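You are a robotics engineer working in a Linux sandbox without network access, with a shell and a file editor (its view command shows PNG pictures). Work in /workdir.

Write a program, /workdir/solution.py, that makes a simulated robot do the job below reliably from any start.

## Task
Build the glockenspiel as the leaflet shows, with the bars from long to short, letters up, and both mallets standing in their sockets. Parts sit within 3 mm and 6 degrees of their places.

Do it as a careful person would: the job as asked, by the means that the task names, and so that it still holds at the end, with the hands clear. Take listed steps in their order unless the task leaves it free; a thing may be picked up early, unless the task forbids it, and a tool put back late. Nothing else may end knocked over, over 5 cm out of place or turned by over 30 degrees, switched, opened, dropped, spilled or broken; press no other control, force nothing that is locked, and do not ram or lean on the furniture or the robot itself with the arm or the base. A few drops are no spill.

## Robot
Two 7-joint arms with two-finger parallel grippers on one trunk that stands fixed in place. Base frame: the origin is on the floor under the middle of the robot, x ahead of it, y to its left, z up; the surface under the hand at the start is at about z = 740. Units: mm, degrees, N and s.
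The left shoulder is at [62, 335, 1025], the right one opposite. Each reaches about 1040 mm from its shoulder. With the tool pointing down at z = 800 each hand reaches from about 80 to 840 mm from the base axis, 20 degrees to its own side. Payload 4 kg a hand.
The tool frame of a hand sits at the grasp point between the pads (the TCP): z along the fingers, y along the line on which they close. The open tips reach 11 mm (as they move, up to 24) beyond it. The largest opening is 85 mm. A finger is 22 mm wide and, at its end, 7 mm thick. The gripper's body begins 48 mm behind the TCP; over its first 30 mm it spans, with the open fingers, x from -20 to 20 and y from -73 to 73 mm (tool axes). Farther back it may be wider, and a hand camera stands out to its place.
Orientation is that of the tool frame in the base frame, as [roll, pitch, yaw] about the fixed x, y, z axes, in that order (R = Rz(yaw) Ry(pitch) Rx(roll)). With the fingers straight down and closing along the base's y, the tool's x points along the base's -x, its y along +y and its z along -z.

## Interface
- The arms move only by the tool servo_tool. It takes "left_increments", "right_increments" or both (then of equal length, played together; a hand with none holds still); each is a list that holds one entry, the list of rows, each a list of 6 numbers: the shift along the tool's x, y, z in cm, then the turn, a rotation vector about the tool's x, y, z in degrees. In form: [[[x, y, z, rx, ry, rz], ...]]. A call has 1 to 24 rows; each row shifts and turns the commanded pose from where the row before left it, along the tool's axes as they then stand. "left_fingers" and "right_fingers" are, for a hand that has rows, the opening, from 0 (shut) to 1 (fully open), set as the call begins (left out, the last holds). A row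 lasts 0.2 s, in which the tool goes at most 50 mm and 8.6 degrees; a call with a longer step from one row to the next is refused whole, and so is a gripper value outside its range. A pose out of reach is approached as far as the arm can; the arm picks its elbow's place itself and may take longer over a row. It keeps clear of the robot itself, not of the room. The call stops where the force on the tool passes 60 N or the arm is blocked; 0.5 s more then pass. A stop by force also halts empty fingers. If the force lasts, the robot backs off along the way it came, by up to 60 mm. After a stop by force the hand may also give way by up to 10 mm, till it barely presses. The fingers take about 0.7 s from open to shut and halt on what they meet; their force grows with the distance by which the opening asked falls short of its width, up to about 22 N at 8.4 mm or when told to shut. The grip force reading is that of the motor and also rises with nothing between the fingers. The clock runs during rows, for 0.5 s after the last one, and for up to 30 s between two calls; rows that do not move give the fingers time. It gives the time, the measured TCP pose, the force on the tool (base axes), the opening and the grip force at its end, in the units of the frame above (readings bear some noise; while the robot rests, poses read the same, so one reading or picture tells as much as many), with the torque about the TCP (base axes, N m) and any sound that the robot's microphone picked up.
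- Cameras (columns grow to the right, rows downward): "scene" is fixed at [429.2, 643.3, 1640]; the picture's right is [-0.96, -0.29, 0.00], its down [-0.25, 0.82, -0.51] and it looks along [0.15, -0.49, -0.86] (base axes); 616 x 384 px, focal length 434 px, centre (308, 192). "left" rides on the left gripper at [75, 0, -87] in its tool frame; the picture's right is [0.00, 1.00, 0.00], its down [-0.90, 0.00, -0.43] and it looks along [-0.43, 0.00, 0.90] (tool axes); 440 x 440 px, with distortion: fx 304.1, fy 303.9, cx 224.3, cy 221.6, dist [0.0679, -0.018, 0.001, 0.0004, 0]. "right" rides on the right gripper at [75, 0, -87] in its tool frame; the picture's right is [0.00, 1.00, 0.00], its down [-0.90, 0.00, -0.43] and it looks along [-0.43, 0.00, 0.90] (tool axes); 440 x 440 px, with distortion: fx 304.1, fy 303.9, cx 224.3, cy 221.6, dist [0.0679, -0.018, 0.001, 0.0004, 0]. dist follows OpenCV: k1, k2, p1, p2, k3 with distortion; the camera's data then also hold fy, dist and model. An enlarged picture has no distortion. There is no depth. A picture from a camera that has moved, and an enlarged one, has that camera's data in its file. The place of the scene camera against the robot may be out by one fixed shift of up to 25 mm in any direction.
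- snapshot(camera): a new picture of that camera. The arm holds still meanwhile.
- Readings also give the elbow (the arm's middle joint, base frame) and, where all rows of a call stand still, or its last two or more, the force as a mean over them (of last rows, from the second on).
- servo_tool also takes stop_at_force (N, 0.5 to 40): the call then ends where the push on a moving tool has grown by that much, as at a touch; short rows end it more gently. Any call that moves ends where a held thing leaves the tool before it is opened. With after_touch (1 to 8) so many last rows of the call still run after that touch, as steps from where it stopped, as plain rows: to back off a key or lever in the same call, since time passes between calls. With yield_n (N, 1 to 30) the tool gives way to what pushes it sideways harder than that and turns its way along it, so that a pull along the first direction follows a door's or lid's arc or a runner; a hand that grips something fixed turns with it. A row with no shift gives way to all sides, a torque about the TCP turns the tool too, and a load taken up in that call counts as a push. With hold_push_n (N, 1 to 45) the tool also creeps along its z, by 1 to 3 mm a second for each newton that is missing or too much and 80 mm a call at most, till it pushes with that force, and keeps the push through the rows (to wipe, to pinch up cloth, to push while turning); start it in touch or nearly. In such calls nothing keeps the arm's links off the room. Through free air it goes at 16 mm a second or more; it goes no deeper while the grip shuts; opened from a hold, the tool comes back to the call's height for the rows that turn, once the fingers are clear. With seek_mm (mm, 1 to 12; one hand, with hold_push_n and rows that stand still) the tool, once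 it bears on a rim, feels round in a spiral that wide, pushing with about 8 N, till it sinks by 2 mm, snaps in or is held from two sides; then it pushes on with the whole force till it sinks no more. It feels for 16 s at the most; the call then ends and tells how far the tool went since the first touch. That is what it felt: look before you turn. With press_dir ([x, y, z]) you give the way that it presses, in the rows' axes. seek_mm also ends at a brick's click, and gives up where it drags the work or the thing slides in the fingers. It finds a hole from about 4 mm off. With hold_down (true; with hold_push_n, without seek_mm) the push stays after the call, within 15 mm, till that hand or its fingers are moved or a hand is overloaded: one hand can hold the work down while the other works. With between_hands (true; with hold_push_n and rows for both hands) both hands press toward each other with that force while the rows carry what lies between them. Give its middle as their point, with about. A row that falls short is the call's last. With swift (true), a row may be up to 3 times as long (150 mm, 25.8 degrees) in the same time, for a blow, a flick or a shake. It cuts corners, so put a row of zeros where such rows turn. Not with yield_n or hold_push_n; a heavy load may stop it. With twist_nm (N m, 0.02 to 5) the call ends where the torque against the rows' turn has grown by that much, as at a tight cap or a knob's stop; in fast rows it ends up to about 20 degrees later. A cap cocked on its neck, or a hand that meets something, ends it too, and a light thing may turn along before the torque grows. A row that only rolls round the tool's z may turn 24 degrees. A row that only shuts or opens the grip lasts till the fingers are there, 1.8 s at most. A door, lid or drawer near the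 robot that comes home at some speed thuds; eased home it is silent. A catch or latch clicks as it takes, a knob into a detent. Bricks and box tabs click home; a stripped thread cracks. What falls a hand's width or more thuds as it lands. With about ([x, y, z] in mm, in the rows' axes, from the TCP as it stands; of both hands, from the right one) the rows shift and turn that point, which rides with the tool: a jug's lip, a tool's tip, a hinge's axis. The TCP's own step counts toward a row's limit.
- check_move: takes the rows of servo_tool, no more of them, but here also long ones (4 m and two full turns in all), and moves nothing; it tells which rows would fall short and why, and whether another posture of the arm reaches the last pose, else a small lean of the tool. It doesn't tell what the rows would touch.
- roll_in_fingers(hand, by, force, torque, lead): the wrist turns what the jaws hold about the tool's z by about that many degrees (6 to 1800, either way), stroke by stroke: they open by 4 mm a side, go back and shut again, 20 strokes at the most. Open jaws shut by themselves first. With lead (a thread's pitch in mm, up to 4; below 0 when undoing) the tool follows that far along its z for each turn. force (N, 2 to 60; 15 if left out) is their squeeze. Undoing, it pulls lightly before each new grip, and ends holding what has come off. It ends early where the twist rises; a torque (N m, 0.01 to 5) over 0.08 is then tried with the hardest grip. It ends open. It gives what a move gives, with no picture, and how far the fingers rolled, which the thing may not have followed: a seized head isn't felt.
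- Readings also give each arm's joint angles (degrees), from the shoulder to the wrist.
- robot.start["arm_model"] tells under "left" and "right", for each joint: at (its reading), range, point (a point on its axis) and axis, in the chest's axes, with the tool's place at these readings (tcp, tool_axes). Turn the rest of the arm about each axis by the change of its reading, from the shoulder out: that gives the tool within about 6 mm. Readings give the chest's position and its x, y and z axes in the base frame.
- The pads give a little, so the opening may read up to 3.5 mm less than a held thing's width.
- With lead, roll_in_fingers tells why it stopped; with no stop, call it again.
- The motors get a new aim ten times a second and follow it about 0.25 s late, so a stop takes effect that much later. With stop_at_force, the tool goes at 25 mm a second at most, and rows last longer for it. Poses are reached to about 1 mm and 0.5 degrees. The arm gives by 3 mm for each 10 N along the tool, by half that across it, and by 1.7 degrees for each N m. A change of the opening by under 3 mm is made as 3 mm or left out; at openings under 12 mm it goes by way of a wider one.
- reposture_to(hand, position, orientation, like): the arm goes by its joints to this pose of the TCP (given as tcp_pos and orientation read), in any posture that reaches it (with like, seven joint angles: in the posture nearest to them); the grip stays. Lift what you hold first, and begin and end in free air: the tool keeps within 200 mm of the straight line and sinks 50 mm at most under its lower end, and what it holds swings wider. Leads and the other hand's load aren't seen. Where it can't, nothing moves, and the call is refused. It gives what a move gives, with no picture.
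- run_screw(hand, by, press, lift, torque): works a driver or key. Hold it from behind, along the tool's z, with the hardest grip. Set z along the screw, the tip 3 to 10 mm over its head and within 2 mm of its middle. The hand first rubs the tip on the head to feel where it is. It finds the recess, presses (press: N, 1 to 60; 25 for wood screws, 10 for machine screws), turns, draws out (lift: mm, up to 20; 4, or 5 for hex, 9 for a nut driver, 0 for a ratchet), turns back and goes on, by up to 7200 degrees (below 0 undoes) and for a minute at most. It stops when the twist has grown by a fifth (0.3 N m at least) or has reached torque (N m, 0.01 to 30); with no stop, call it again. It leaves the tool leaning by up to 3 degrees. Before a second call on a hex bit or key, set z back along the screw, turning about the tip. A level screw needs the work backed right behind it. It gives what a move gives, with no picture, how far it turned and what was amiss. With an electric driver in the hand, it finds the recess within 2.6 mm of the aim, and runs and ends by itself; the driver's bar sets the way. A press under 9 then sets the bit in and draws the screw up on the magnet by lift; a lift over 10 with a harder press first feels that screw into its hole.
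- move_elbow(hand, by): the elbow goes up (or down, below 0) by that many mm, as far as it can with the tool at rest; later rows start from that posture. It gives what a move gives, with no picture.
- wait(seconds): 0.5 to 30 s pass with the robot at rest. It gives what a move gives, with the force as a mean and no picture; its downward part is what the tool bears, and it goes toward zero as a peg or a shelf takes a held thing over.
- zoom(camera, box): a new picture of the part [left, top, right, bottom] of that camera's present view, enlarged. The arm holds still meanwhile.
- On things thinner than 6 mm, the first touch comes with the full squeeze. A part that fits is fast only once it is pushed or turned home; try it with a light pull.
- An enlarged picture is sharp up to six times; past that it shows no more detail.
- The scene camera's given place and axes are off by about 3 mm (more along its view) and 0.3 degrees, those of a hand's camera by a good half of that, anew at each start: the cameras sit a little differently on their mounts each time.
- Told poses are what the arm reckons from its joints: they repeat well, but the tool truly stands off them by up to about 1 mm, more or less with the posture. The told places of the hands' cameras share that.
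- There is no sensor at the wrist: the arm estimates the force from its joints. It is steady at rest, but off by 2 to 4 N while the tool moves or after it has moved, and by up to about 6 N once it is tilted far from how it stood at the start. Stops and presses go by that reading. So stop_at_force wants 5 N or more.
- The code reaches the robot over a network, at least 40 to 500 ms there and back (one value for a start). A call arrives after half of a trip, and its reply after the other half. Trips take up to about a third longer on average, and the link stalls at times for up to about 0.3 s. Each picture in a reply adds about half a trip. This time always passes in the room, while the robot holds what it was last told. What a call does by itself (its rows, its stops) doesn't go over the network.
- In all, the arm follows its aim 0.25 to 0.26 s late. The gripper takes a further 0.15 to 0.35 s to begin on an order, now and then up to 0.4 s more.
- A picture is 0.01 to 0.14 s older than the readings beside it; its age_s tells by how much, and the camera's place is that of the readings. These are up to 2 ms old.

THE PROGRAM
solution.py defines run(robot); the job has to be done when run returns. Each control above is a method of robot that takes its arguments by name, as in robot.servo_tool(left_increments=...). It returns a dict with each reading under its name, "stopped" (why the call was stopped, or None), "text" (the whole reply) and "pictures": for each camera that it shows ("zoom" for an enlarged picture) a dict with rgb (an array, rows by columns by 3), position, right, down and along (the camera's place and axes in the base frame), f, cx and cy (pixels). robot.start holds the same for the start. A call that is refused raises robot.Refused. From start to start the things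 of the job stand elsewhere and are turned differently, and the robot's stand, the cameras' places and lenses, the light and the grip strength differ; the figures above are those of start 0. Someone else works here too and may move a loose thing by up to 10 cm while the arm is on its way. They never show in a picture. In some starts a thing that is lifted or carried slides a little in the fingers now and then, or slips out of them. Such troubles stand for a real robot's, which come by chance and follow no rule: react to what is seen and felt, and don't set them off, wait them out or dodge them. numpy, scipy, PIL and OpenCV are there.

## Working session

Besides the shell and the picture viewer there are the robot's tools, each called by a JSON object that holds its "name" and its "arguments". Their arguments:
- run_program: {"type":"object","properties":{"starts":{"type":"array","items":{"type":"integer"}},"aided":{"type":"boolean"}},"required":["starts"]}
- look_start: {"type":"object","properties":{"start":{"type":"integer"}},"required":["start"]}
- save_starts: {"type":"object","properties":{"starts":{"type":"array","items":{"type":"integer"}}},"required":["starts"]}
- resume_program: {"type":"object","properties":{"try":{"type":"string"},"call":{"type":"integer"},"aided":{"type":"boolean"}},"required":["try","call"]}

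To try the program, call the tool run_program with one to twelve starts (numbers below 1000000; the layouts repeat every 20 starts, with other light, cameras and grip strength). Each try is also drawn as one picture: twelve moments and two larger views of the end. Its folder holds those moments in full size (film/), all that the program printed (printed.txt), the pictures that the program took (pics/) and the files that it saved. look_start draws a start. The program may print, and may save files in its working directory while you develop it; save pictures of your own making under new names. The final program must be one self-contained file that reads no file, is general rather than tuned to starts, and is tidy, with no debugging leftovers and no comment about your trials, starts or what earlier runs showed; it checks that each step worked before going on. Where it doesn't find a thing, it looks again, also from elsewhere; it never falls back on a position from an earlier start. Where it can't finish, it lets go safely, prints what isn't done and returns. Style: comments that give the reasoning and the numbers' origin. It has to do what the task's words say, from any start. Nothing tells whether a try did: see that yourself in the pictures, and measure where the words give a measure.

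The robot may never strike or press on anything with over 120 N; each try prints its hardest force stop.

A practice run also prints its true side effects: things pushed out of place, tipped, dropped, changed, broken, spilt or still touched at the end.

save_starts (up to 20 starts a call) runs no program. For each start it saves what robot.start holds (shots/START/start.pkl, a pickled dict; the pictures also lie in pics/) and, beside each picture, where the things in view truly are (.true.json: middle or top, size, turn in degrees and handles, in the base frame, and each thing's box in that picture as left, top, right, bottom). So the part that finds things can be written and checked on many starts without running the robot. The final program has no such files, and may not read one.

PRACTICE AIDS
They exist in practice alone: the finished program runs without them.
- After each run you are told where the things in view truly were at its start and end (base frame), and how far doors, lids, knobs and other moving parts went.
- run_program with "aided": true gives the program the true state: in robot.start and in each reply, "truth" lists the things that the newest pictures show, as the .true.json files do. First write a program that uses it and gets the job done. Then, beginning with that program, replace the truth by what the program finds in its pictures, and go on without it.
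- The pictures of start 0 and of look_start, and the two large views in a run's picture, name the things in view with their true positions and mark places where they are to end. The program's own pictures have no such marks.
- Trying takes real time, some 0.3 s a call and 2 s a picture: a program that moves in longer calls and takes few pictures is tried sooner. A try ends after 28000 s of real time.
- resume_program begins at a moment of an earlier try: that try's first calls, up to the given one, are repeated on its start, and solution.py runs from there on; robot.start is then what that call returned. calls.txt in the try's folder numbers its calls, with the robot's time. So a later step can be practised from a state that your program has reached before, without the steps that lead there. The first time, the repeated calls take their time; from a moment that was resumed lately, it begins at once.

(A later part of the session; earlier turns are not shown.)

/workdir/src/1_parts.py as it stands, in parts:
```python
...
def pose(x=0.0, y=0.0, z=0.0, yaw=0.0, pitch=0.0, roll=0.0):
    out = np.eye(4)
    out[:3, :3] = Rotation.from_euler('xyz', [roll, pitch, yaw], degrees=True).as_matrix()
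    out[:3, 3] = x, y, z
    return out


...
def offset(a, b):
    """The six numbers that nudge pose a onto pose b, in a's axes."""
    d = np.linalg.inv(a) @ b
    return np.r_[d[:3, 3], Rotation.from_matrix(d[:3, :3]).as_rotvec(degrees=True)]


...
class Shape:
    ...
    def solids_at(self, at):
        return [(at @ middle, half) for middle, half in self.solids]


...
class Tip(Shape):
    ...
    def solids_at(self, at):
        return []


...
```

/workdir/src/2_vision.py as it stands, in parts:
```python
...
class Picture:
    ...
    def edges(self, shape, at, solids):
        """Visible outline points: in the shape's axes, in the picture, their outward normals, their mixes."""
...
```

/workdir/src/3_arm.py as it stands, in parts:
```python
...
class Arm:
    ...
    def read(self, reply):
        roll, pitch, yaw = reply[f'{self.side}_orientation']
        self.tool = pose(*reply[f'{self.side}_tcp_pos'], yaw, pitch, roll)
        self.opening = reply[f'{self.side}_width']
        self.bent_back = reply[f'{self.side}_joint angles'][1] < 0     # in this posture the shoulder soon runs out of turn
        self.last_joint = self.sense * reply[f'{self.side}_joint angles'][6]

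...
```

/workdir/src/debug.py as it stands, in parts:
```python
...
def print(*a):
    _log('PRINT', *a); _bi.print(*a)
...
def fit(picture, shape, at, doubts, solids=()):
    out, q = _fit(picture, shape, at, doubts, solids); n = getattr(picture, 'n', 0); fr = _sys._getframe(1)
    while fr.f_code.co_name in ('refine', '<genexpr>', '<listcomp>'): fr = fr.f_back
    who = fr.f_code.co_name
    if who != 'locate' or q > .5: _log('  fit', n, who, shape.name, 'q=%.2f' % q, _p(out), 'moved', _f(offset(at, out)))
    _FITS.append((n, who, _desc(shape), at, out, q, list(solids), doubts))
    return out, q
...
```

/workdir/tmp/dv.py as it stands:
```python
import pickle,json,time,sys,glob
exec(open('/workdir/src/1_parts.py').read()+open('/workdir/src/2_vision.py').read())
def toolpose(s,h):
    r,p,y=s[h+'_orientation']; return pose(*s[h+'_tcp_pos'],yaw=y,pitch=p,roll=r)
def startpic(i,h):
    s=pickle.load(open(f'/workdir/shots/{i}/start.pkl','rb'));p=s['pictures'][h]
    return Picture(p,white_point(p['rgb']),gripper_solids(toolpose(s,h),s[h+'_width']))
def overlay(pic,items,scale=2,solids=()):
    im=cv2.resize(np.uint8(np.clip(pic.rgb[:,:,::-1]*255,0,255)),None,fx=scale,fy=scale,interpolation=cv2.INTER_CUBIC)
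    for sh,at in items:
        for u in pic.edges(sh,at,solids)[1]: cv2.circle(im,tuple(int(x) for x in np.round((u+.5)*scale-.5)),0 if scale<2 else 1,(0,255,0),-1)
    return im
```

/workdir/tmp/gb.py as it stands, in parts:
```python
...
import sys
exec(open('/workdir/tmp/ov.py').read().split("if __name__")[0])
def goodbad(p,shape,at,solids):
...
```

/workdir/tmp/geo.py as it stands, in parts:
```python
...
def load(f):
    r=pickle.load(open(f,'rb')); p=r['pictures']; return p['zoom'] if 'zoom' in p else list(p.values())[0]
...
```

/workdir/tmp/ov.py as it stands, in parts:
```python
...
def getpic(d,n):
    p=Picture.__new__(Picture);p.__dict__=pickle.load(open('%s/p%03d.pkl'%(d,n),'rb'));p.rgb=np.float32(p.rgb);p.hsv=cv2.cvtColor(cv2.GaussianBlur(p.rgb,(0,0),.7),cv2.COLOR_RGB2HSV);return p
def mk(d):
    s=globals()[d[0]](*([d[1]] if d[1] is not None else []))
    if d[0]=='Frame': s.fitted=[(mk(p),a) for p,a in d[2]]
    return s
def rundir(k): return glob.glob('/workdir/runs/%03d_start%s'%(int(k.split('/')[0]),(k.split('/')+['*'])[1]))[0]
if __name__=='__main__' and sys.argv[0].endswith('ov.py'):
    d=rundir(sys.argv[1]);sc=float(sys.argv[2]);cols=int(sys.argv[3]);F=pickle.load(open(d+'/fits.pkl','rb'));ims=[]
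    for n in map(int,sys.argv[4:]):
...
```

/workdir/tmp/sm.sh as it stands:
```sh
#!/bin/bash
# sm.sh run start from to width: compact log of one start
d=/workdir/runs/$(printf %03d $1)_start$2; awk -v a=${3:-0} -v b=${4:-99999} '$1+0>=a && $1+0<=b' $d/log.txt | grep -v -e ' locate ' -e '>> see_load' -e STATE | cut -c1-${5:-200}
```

```bash
cd /workdir && tmp/sm.sh 14 12 545 640 220 | grep -v -e 'follow r 1 ' -e '>> plan' | sed 's/ q \[.*\] ey/ ey/' | cut -c1-190 | sed -n '1,75p'
```

```text
  548 servo 321 move l 9 [328.6 330.4 1045.3|180.0 -0.3 0.1] lag [-0.92 -0.40 0.32 0.00 0.30 -0.10] w 84.8 F [-0.7, 0.3, -0.1] ey 333  
  548 look 4 left [328.6 330.4 1045.3|180.0 -0.3 0.1] 84.8
  548 >> survey   
  548 >> park left
  555 servo 324 move r 10 [479.3 -299.8 1044.7|-179.8 -0.1 0.2] lag [-0.22 -0.20 0.92 0.20 0.10 -0.20] w 84.8 F [0.3, 1.1, -2.2] ey -405  
  555 look 5 right [479.3 -299.8 1044.7|-179.8 -0.1 0.2] 84.8
  555    plan 0.0 right [5.9 0.0 16.9|180.0 25.0 0.0]
  555 >> inspect right mallet  
  561 servo 326 move r 8 [543.6 -457.2 874.8|180.0 0.2 3.1] lag [-0.43 0.51 0.98 0.00 -0.20 0.08] w 19.9 F [0.6, 0.8, -1.8] ey -497  
  561 look 6 right [543.6 -457.2 874.8|180.0 0.2 3.1] 19.9
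  561   fit 6 inspect mallet q=0.97 [533.2 -459.2 757.1|-0.0 0.0 3.3] moved [-0.03 0.34 -1.71 -0.00 0.00 0.14]
  561   fit 6 inspect mallet q=0.97 [533.1 -459.2 757.0|-0.0 0.0 3.3] moved [-0.02 -0.00 -0.00 -0.00 0.00 0.00]
  561 >> pick right mallet  
  563 servo 328 move r 4 [539.2 -458.4 806.1|-179.9 25.0 3.1] lag [0.08 -0.43 -0.21 0.20 0.00 0.21] w 19.9 F [0.9, 0.9, -1.3] ey -484  
  565 servo 329 follow r 6 [538.8 -458.6 783.4|180.0 24.9 3.1] lag [0.00 -0.25 0.60 0.10 0.10 0.21] w 19.9 F [0.0, 0.9, -0.3] ey -487  
  567 servo 330 follow r 7 [539.2 -458.7 774.0|180.0 24.9 3.1] lag [0.11 -0.13 -0.11 0.10 0.10 0.21] w 19.9 F [0.0, 0.9, -0.1] ey -489  
  569 servo 331 grip r 1 [539.2 -458.7 774.0|180.0 24.9 3.6] lag [0.11 -0.13 -0.11 -0.11 0.10 -0.25] w 5.9 F [0.2, 0.6, -1.3] ey -487  
  570 servo 332 move r 2 [538.5 -458.8 819.3|-179.9 24.8 3.6] lag [-0.66 -0.07 -0.08 -0.01 0.20 -0.25] w 5.9 F [1.9, 1.1, -1.3] ey -483  
  570 look 7 right [538.5 -458.8 819.3|-179.9 24.8 3.6] 5.9
  570   fit 7 see_load mallet q=0.76 [532.4 -459.2 802.8|0.1 -0.1 3.5] moved [-0.61 -0.01 -0.94 0.00 0.01 -0.09]
  570    held [1.4 0.0 17.5|-180.0 24.9 0.1] mount [-0.51 -0.68 0.43]
  570 >> insert right mallet  
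  574 servo 334 move r 14 [606.0 -295.8 940.1|180.0 -6.7 48.9] lag [0.82 -0.26 -0.00 0.04 -0.19 -0.05] w 5.9 F [-1.1, 0.9, -1.9] ey -457  
  577 servo 335 move r 13 [685.5 -101.6 921.1|179.9 -45.0 103.4] lag [-0.44 -0.13 0.91 -0.01 -0.11 0.04] w 5.9 F [1.9, 3.2, -0.4] ey -444  
  577 look 8 right [685.5 -101.6 921.1|179.9 -45.0 103.4] 5.9
  577   fit 8 see_load mallet q=0.64 [682.2 -89.2 908.8|0.2 -69.9 103.1] moved [-0.43 -0.01 -0.59 -0.00 0.01 -0.07]
  577   fit 8 see_load mallet q=0.66 [682.8 -92.7 910.2|0.7 -66.5 102.5] moved [-0.13 0.59 1.74 0.00 1.43 -0.31]
  577    held [0.4 -0.4 17.8|-179.9 24.9 0.2] mount [-0.51 -0.68 0.43]
  577   fit 8 see_frame frame q=0.86 [501.2 -80.8 738.1|0.0 -0.0 -1.5] moved [-1.90 0.96 -1.90 0.00 -0.00 -0.62]
  580 servo 337 move r 4 [636.8 -22.0 892.1|179.9 -64.9 103.7] lag [-0.33 -0.20 0.77 0.15 -0.23 0.05] w 5.9 F [4.4, 3.1, -0.9] ey -482  
  586 servo 343 follow r 6 [637.4 -22.3 878.0|180.0 -65.1 103.7] lag [-0.56 0.05 0.52 0.25 -0.03 0.06] w 5.9 F [2.8, 4.2, -2.1] ey -481  
  592 servo 344 follow r 24 [637.6 -22.2 851.8|-179.9 -65.3 103.6] lag [0.97 0.27 -0.14 0.26 0.17 0.10] w 5.9 F [2.9, 3.0, 4.1] ey -479  
  594 servo 345 follow r 4 [638.0 -22.3 851.7|-179.9 -65.4 103.7] lag [5.01 0.65 -2.22 0.35 0.27 0.06] w 5.9 F [2.2, 2.3, 9.4] ey -479  
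  594 look 9 right [638.0 -22.3 851.7|-179.9 -65.4 103.7] 5.9
  594 look 10 right [638.0 -22.3 851.7|-179.9 -65.4 103.7] 5.9
  594   fit 10 tip_miss tip q=0.93 [633.9 -6.3 776.1|-0.0 0.0 -0.0] moved [0.06 0.06 0.00 -0.00 0.00 -0.00]
  594   fit 10 tip_miss socket q=0.00 [633.0 -6.7 776.1|0.0 0.0 0.0] moved [0.00 0.00 0.00 0.00 0.00 0.00]
  594 << insert True
  596 servo 348 grip r 1 [638.0 -22.4 851.6|-179.8 -65.5 103.5] lag [-0.13 -0.02 -0.05 0.27 0.37 0.14] w 16.0 F [3.7, 3.6, -0.9] ey -480  
  597 servo 349 move r 2 [649.2 -71.2 867.1|179.6 -65.0 103.8] lag [-7.13 -0.48 3.01 -0.06 -0.13 0.01] w 16.0 F [4.1, 4.4, -1.6] ey -502  
  597 PRINT the right arm fell short of a pose: out of reach
  599 servo 350 grip r 1 [649.4 -71.4 867.2|179.6 -65.0 103.8] lag [-0.01 0.15 -0.26 -0.06 -0.13 0.01] w 26.0 F [3.8, 4.6, -1.7] ey -501  
  600 servo 351 move r 1 [649.4 -71.5 867.2|179.6 -65.0 103.8] lag [-0.05 0.12 -0.35 -0.06 -0.13 0.01] w 26.0 F [3.8, 4.6, -1.8] ey -501  
  600 >> survey   
  606 servo 352 move r 22 [558.6 -6.9 1035.9|179.7 -14.9 0.0] lag [0.02 0.16 -0.13 -0.30 -0.10 -0.00] w 84.8 F [-0.1, 0.8, -0.5] ey -199  
  606 look 11 right [558.6 -6.9 1035.9|179.7 -14.9 0.0] 84.8
  606 >> survey   
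  612 servo 354 move r 14 [633.2 -81.9 1035.5|179.9 -15.1 90.0] lag [-0.82 0.20 0.05 -0.10 0.10 0.00] w 84.8 F [-1.3, 1.9, -0.9] ey -305  
  612 look 12 right [633.2 -81.9 1035.5|179.9 -15.1 90.0] 84.8
  612 >> survey   
  618 servo 356 move r 14 [565.6 0.3 1036.1|179.9 -15.2 -0.2] lag [0.07 -0.30 -0.33 -0.15 0.20 0.19] w 84.8 F [-0.3, 0.3, -0.4] ey -194  
  618 look 13 right [565.6 0.3 1036.1|179.9 -15.2 -0.2] 84.8
  618 >> survey   
  622 servo 358 move r 4 [479.5 -0.3 1046.9|-179.8 -0.1 0.2] lag [-0.02 0.30 -1.28 0.20 0.10 -0.20] w 84.8 F [-0.1, 1.6, -1.4] ey -203  
  622 look 14 right [479.5 -0.3 1046.9|-179.8 -0.1 0.2] 84.8
  622 >> survey   
  628 servo 360 move r 10 [639.5 -300.4 1045.5|-179.8 0.0 0.2] lag [-0.02 0.40 0.12 0.20 -0.00 -0.20] w 84.8 F [-0.4, 1.8, -2.5] ey -321  
  628 look 15 right [639.5 -300.4 1045.5|-179.8 0.0 0.2] 84.8
  628    plan 0.0 right [5.9 0.0 16.9|180.0 25.0 0.0]
  628 >> inspect right mallet  
  634 servo 362 move r 8 [541.4 -412.4 873.4|-179.9 -0.1 2.9] lag [-0.65 -0.03 0.18 0.10 0.10 0.29] w 19.6 F [1.6, 2.1, -1.5] ey -382  
  634 look 16 right [541.4 -412.4 873.4|-179.9 -0.1 2.9] 19.6
  634   fit 16 inspect mallet q=0.94 [530.7 -414.4 755.0|-0.0 0.0 3.3] moved [-0.49 -0.09 -1.60 -0.00 -0.00 0.09]
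  634   fit 16 inspect mallet q=0.94 [530.9 -414.4 757.0|-0.0 0.0 3.3] moved [0.22 0.00 -0.00 -0.00 0.00 -0.01]
  634 >> pick right mallet  
  636 servo 364 move r 4 [537.0 -413.7 806.9|180.0 25.3 3.1] lag [-0.26 -0.34 -0.93 0.07 -0.30 0.15] w 19.6 F [1.1, 0.0, -0.4] ey -377  
  638 servo 365 follow r 6 [536.7 -413.5 783.2|180.0 25.3 3.1] lag [0.19 -0.56 0.73 0.07 -0.30 0.15] w 19.6 F [0.8, 1.5, 0.0] ey -378  
  640 servo 366 follow r 7 [536.9 -413.8 773.0|180.0 25.3 3.1] lag [0.44 -0.25 0.84 0.07 -0.30 0.15] w 19.6 F [0.6, 1.0, 0.0] ey -379  
```

```bash
cd /workdir && grep -e 'servo 3\(37\|45\|48\|49\|50\|51\) ' runs/014_start12/log.txt | cut -c1-220; grep -B1 'fell short' runs/014_start12/log.txt | cut -c1-220 | tail -9; python3 tmp/ov.py 14/12 1.1 2 7 8 9 10; python3 - <<'E'
import pickle
p=pickle.load(open('/workdir/runs/014_start12/p010.pkl','rb'));print(p['rgb'].shape,p['f'],p['centre'])
E
```

```text
  580 servo 337 move r 4 [636.8 -22.0 892.1|179.9 -64.9 103.7] lag [-0.33 -0.20 0.77 0.15 -0.23 0.05] w 5.9 F [4.4, 3.1, -0.9] q [-19, 87, -80, 56, 17, 66, 85] ey -482  
  594 servo 345 follow r 4 [638.0 -22.3 851.7|-179.9 -65.4 103.7] lag [5.01 0.65 -2.22 0.35 0.27 0.06] w 5.9 F [2.2, 2.3, 9.4] q [-19, 91, -79, 55, 17, 66, 89] ey -479  
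  596 servo 348 grip r 1 [638.0 -22.4 851.6|-179.8 -65.5 103.5] lag [-0.13 -0.02 -0.05 0.27 0.37 0.14] w 16.0 F [3.7, 3.6, -0.9] q [-19, 91, -79, 55, 17, 66, 89] ey -480  
  597 servo 349 move r 2 [649.2 -71.2 867.1|179.6 -65.0 103.8] lag [-7.13 -0.48 3.01 -0.06 -0.13 0.01] w 16.0 F [4.1, 4.4, -1.6] q [-22, 89, -79, 53, 17, 71, 90] ey -502  
  599 servo 350 grip r 1 [649.4 -71.4 867.2|179.6 -65.0 103.8] lag [-0.01 0.15 -0.26 -0.06 -0.13 0.01] w 26.0 F [3.8, 4.6, -1.7] q [-22, 89, -79, 53, 17, 71, 90] ey -501  
  600 servo 351 move r 1 [649.4 -71.5 867.2|179.6 -65.0 103.8] lag [-0.05 0.12 -0.35 -0.06 -0.13 0.01] w 26.0 F [3.8, 4.6, -1.8] q [-22, 89, -79, 53, 17, 71, 90] ey -501  
--
  707 servo 409 move r 2 [576.6 62.0 869.7|179.5 -64.9 -41.3] lag [-5.79 0.76 2.39 -0.16 0.14 -0.02] w 16.0 F [0.1, 0.0, -2.2] q [49, 74, -35, 53, -89, -103, 50] ey -28  
  707 PRINT the right arm fell short of a pose: out of reach
--
  774 servo 438 move r 14 [537.9 -13.7 1045.2|180.0 -0.1 63.6] lag [-0.18 -0.90 0.42 -0.02 0.10 26.40] w 85.1 F [-1.1, 1.7, -1.0] q [10, 65, -106, 51, -100, -117, 175] ey -271  
  774 PRINT the right arm fell short of a pose: out of reach
--
  784 servo 442 move r 14 [538.0 -13.0 1045.2|179.9 -0.1 63.6] lag [0.52 -0.80 0.42 -0.12 0.08 26.40] w 85.1 F [-0.4, 2.3, -1.2] q [11, 65, -106, 51, -99, -117, 175] ey -270  
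  784 PRINT the right arm fell short of a pose: out of reach
(440, 440, 3) 1682.7 [ 232.6 -383.4]
```

View /workdir/tmp/a.png

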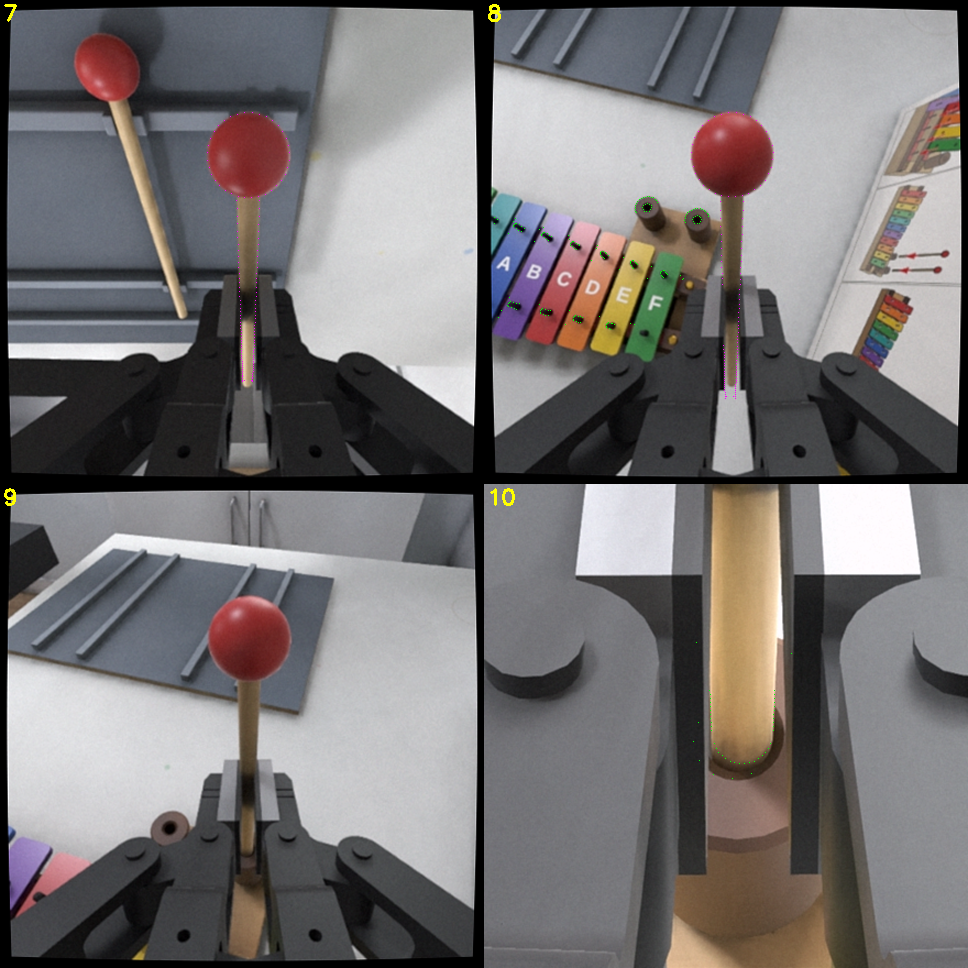

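```bash
cd /workdir && tmp/sm.sh 14 12 640 712 220 | grep -v -e 'follow r 1 ' -e '>> plan' | cut -c1-200 | sed -n '3,40p'
```

```text
  642 servo 368 move r 2 [536.5 -413.9 819.0|180.0 25.0 3.1] lag [-0.35 -0.17 0.10 0.07 0.00 0.15] w 5.9 F [2.9, 1.5, -2.4] q [-7, 55, 0, 66, 4, 82, 9] ey -376  
  642 look 17 right [536.5 -413.9 819.0|180.0 25.0 3.1] 5.9
  642   fit 17 see_load mallet q=0.85 [530.1 -414.3 803.2|-0.0 -0.3 3.1] moved [-0.42 -0.06 -0.25 -0.00 0.03 0.01]
  642    held [0.9 0.1 17.1|180.0 25.3 -0.0] mount [-0.51 -0.68 0.43]
  642 >> insert right mallet  
  646 servo 370 move r 14 [605.7 -272.8 939.8|179.9 -6.5 48.6] lag [0.21 0.75 0.23 -0.13 -0.19 0.20] w 5.9 F [-1.4, 0.2, -1.7] q [-5, 35, -15, 79, 5, 61, 39] ey -360  
  650 servo 371 move r 13 [687.4 -102.6 920.2|-179.7 -45.1 103.3] lag [-1.06 0.58 0.92 0.15 0.38 0.13] w 5.9 F [1.3, 3.3, -2.3] q [-10, 68, -43, 40, -5, 81, 94] ey -408  
  650 look 18 right [687.4 -102.6 920.2|-179.7 -45.1 103.3] 5.9
  650   fit 18 see_load mallet q=0.69 [683.9 -90.0 908.0|0.7 -70.4 102.8] moved [-0.60 0.08 -0.57 0.00 0.02 -0.05]
  650   fit 18 see_load mallet q=0.67 [684.8 -94.1 909.6|0.9 -66.3 102.7] moved [-0.59 0.56 1.58 0.00 2.03 -0.16]
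  650    held [0.6 -0.4 17.8|-180.0 25.3 0.0] mount [-0.51 -0.68 0.43]
  650   fit 18 see_frame frame q=0.84 [501.1 -80.7 738.0|0.0 -0.0 -1.4] moved [-1.67 0.13 -1.98 0.00 -0.00 0.06]
  652 servo 373 move r 4 [636.9 -22.4 892.1|179.5 -64.8 104.1] lag [-0.49 -0.20 0.17 0.01 0.05 -0.19] w 5.9 F [2.2, 2.2, -0.3] q [-15, 76, -52, 57, -14, 66, 103] ey -446  
  657 servo 377 follow r 6 [637.3 -22.4 882.4|179.7 -64.9 104.0] lag [3.27 0.40 -1.95 0.12 0.15 -0.15] w 5.9 F [2.1, 2.2, 6.3] q [-15, 76, -52, 56, -14, 66, 104] ey -446  
  659 servo 378 follow r 24 [637.7 -21.9 882.3|179.8 -65.2 104.0] lag [28.54 0.93 -13.43 0.22 0.45 -0.15] w 5.9 F [2.4, 4.4, -1.0] q [-15, 77, -52, 56, -14, 66, 104] ey -446 stopped in row 8 (right ha
  659 look 19 right [637.7 -21.9 882.3|179.8 -65.2 104.0] 5.9
  659 look 20 right [637.7 -21.9 882.3|179.8 -65.2 104.0] 5.9
  659   fit 20 tip_miss tip q=1.00 [634.4 -7.1 776.0|0.0 -0.0 -0.0] moved [-0.15 0.22 0.00 0.00 -0.00 -0.00]
  659   fit 20 tip_miss socket q=0.00 [632.9 -6.5 776.0|0.0 0.0 0.0] moved [0.00 0.00 0.00 0.00 0.00 0.00]
  661 servo 381 move r 2 [636.7 -22.2 926.8|179.8 -64.6 103.9] lag [-0.48 -1.04 0.16 0.13 -0.15 -0.11] w 5.9 F [1.5, 5.2, -1.4] q [-15, 72, -53, 56, -15, 68, 100] ey -445  
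  661 << insert False
  661 >> insert right mallet  
  663 servo 382 move r 5 [687.1 -103.2 922.6|-179.8 -44.8 103.6] lag [0.07 -0.33 -0.59 0.26 0.05 -0.00] w 5.9 F [3.0, 2.5, -2.4] q [-10, 68, -43, 40, -5, 82, 94] ey -407  
  663 look 21 right [687.1 -103.2 922.6|-179.8 -44.8 103.6] 5.9
  663   fit 21 see_load mallet q=0.63 [683.6 -89.9 909.6|0.6 -70.0 103.1] moved [0.12 -0.18 -0.23 0.00 0.01 -0.04]
  663   fit 21 see_load mallet q=0.70 [684.2 -93.4 911.0|1.2 -66.6 102.6] moved [-0.42 0.08 2.08 0.00 2.41 -0.30]
  663    held [0.6 -0.2 18.9|-180.0 25.2 0.1] mount [-0.51 -0.68 0.43]
  663   fit 21 see_frame frame q=0.82 [502.0 -73.9 737.8|0.0 -0.0 1.1] moved [-0.86 -1.15 -2.24 0.00 -0.00 1.04]
  666 servo 384 move r 5 [635.2 -11.0 892.7|-179.8 -64.8 105.5] lag [-0.28 -0.33 -0.30 -0.30 0.04 0.33] w 5.9 F [2.8, 4.5, -1.6] q [-13, 76, -52, 54, -14, 69, 103] ey -431  
  675 servo 390 follow r 18 [635.3 -9.9 882.2|-179.6 -64.8 106.0] lag [3.09 -0.30 -1.34 0.36 0.04 0.11] w 5.9 F [1.2, 2.9, 4.4] q [-12, 77, -52, 52, -13, 70, 103] ey -428  
  677 servo 391 follow r 24 [636.2 -10.4 882.0|-179.5 -65.2 105.9] lag [27.80 0.47 -13.79 0.36 0.44 0.16] w 5.9 F [2.1, 2.9, -1.1] q [-12, 78, -52, 52, -14, 70, 103] ey -429 stopped in row 8 (right ha
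  677 look 22 right [636.2 -10.4 882.0|-179.5 -65.2 105.9] 5.9
  677 look 23 right [636.2 -10.4 882.0|-179.5 -65.2 105.9] 5.9
  677   fit 23 tip_miss tip q=1.00 [631.2 4.7 775.8|-0.0 0.0 -0.0] moved [-0.06 -0.10 0.00 -0.00 0.00 -0.00]
  677   fit 23 tip_miss socket q=0.00 [630.4 6.1 775.8|0.0 0.0 0.0] moved [0.00 0.00 0.00 0.00 0.00 0.00]
  679 servo 394 move r 2 [634.9 -9.7 927.4|-179.7 -64.5 106.1] lag [0.80 -1.05 0.76 0.35 -0.26 0.07] w 5.9 F [3.1, 3.1, -2.3] q [-12, 73, -53, 52, -14, 71, 100] ey -427  
  679 << insert False
  679 >> insert right mallet  
```

```bash
cd /workdir && tmp/sm.sh 14 12 679 712 220 | grep -e 'servo' | grep -v 'follow r 1 ' | cut -c1-200; grep -e 'move r' runs/013_start3/log.txt | sed -n '/ 633 /,/ 637 /p' | cut -c1-200 | head -3
```

```text
  679 servo 394 move r 2 [634.9 -9.7 927.4|-179.7 -64.5 106.1] lag [0.80 -1.05 0.76 0.35 -0.26 0.07] w 5.9 F [3.1, 3.1, -2.3] q [-12, 73, -53, 52, -14, 71, 100] ey -427  
  685 servo 395 move r 24 [530.7 59.6 922.2|179.8 -44.9 -43.6] lag [-1.24 0.38 -0.98 0.08 0.14 -0.16] w 5.9 F [-0.7, -0.1, 0.7] q [41, 62, -48, 59, -101, -102, 51] ey -91  
  687 servo 397 move r 4 [614.3 29.5 892.0|-179.5 -64.9 -42.3] lag [-0.15 0.27 0.22 -0.06 0.14 0.40] w 5.9 F [-2.1, 0.0, -0.1] q [44, 71, -35, 56, -87, -101, 51] ey -59  
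  696 servo 403 follow r 18 [613.6 29.1 878.0|-179.6 -64.8 -42.2] lag [-0.34 0.30 -0.18 -0.07 0.04 0.36] w 5.9 F [-1.5, 0.0, -0.3] q [44, 72, -35, 57, -87, -100, 50] ey -57  
  702 servo 404 follow r 24 [614.5 28.9 852.5|-179.5 -64.9 -42.3] lag [2.14 -0.14 -0.45 -0.06 0.14 0.40] w 5.9 F [-2.3, -0.8, 3.5] q [44, 74, -34, 56, -87, -99, 48] ey -51  
  703 servo 405 follow r 4 [614.5 29.3 852.5|-179.5 -65.1 -42.4] lag [6.23 -0.43 -2.67 -0.16 0.34 0.45] w 5.9 F [-3.4, -1.2, 7.5] q [44, 74, -34, 56, -87, -99, 49] ey -50  
  706 servo 408 grip r 1 [614.4 29.4 852.2|-179.5 -65.2 -42.4] lag [-0.33 -0.01 0.00 -0.16 0.44 0.44] w 16.0 F [-2.0, -0.7, 0.0] q [44, 74, -34, 56, -87, -99, 48] ey -50  
  707 servo 409 move r 2 [576.6 62.0 869.7|179.5 -64.9 -41.3] lag [-5.79 0.76 2.39 -0.16 0.14 -0.02] w 16.0 F [0.1, 0.0, -2.2] q [49, 74, -35, 53, -89, -103, 50] ey -28  
  708 servo 410 grip r 1 [576.6 62.2 870.0|179.5 -64.9 -41.3] lag [0.22 -0.15 -0.25 -0.16 0.14 -0.02] w 26.0 F [-0.1, 0.2, -2.3] q [49, 74, -35, 53, -89, -103, 50] ey -27  
  709 servo 411 move r 1 [576.6 62.2 870.0|179.5 -64.9 -41.3] lag [0.22 -0.15 -0.25 -0.16 0.14 -0.02] w 26.0 F [-0.1, 0.2, -2.3] q [49, 74, -35, 53, -89, -103, 50] ey -27  
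  633 servo 366 move r 16 [459.3 -131.0 1064.7|180.0 -12.8 -6.9] lag [-0.02 0.24 0.30 -0.01 0.09 0.15] w 6.0 F [-0.4, -1.7, -0.2] q [20, 12, -13, 91, 12, 67, -44] ey -303  
  637 servo 367 move r 16 [376.0 192.7 978.4|180.0 -64.7 -15.9] lag [43.45 -0.56 -19.78 -0.12 0.10 0.09] w 6.0 F [0.0, -1.5, -1.0] q [81, 53, -8, 69, 68, 89, -125] ey 1  
```

```bash
cd /workdir && python3 tmp/ov.py 14/12 0.75 3 19 20 23
```

```text
(no output)
```

View /workdir/tmp/a.png

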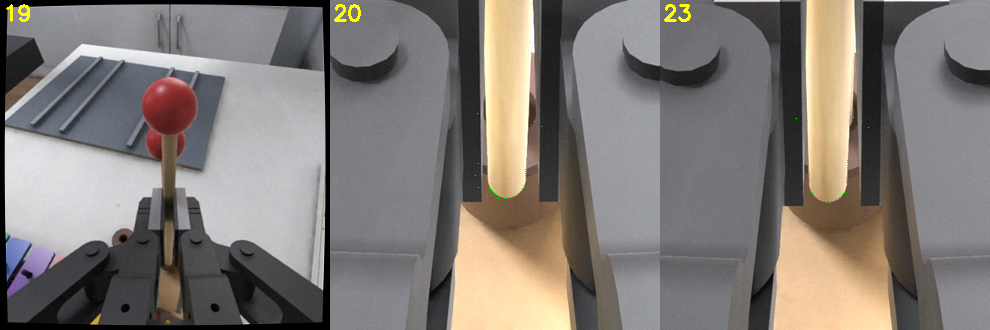

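```bash
cd /workdir && cat > tmp/t3.py <<'E'
import sys
exec(open('/workdir/tmp/ov.py').read().split("if __name__")[0])
for k in sys.argv[1:]:
    d=rundir(k);F=pickle.load(open(d+'/fits.pkl','rb'));last=None;out=[];done=set()
    for f in F:
        if f[1]=='see_frame': last=f
        if f[1]=='see_load' and last and f[0]==last[0]+1 and f[2][0]!='Mallet' and f[0] not in done:
            done.add(f[0]);p=getpic(d,f[0]);fr=mk(last[2]);sol=mk(f[2]).solids_at(f[4])
            at,q=fit(p,fr,last[4],(1,1,0,0,0,.3),sol)
            n=len(p.edges(fr,at,sol)[0])
            q2=max(fit(p,fr,last[4]@pose(*s),(1,1,0,0,0,.3),sol)[1] for s in((10,0),(0,10),(24.5,0),(-30,20)))
            out.append('%.2f/%d/%.1f(%.2f)'%(q,n,np.linalg.norm(offset(last[4],at)[:2]),q2))
    print(k,' '.join(out))
E
python3 tmp/t3.py 13/12 13/3 13/14
```

```text
13/12 0.78/125/1.0(0.25) 0.94/163/0.4(0.70) 0.89/145/0.7(0.29) 0.64/159/1.1(0.61) 0.71/201/0.6(0.51) 0.70/210/0.5(0.42) 0.73/218/0.3(0.44) 0.72/190/0.2(0.52) 0.74/185/0.4(0.56) 0.73/209/0.1(0.54) 0.83/226/0.5(0.60) 0.72/227/0.2(0.48) 0.73/185/1.0(0.21) 0.85/128/0.4(0.28)
13/3 0.00/96/0.8(0.00) 0.73/101/0.6(0.39) 0.64/152/0.5(0.28) 0.69/201/0.3(0.56) 0.59/213/0.3(0.44) 0.56/221/0.3(0.45) 0.69/198/0.2(0.53) 0.73/190/0.1(0.57) 0.73/206/0.1(0.57) 0.81/222/0.4(0.61) 0.71/226/0.1(0.47) 0.67/177/0.1(0.35) 0.59/142/0.2(0.29)
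13/14 0.00/105/0.8(0.00) 0.00/106/0.5(0.00) 0.76/126/0.7(0.53)
```

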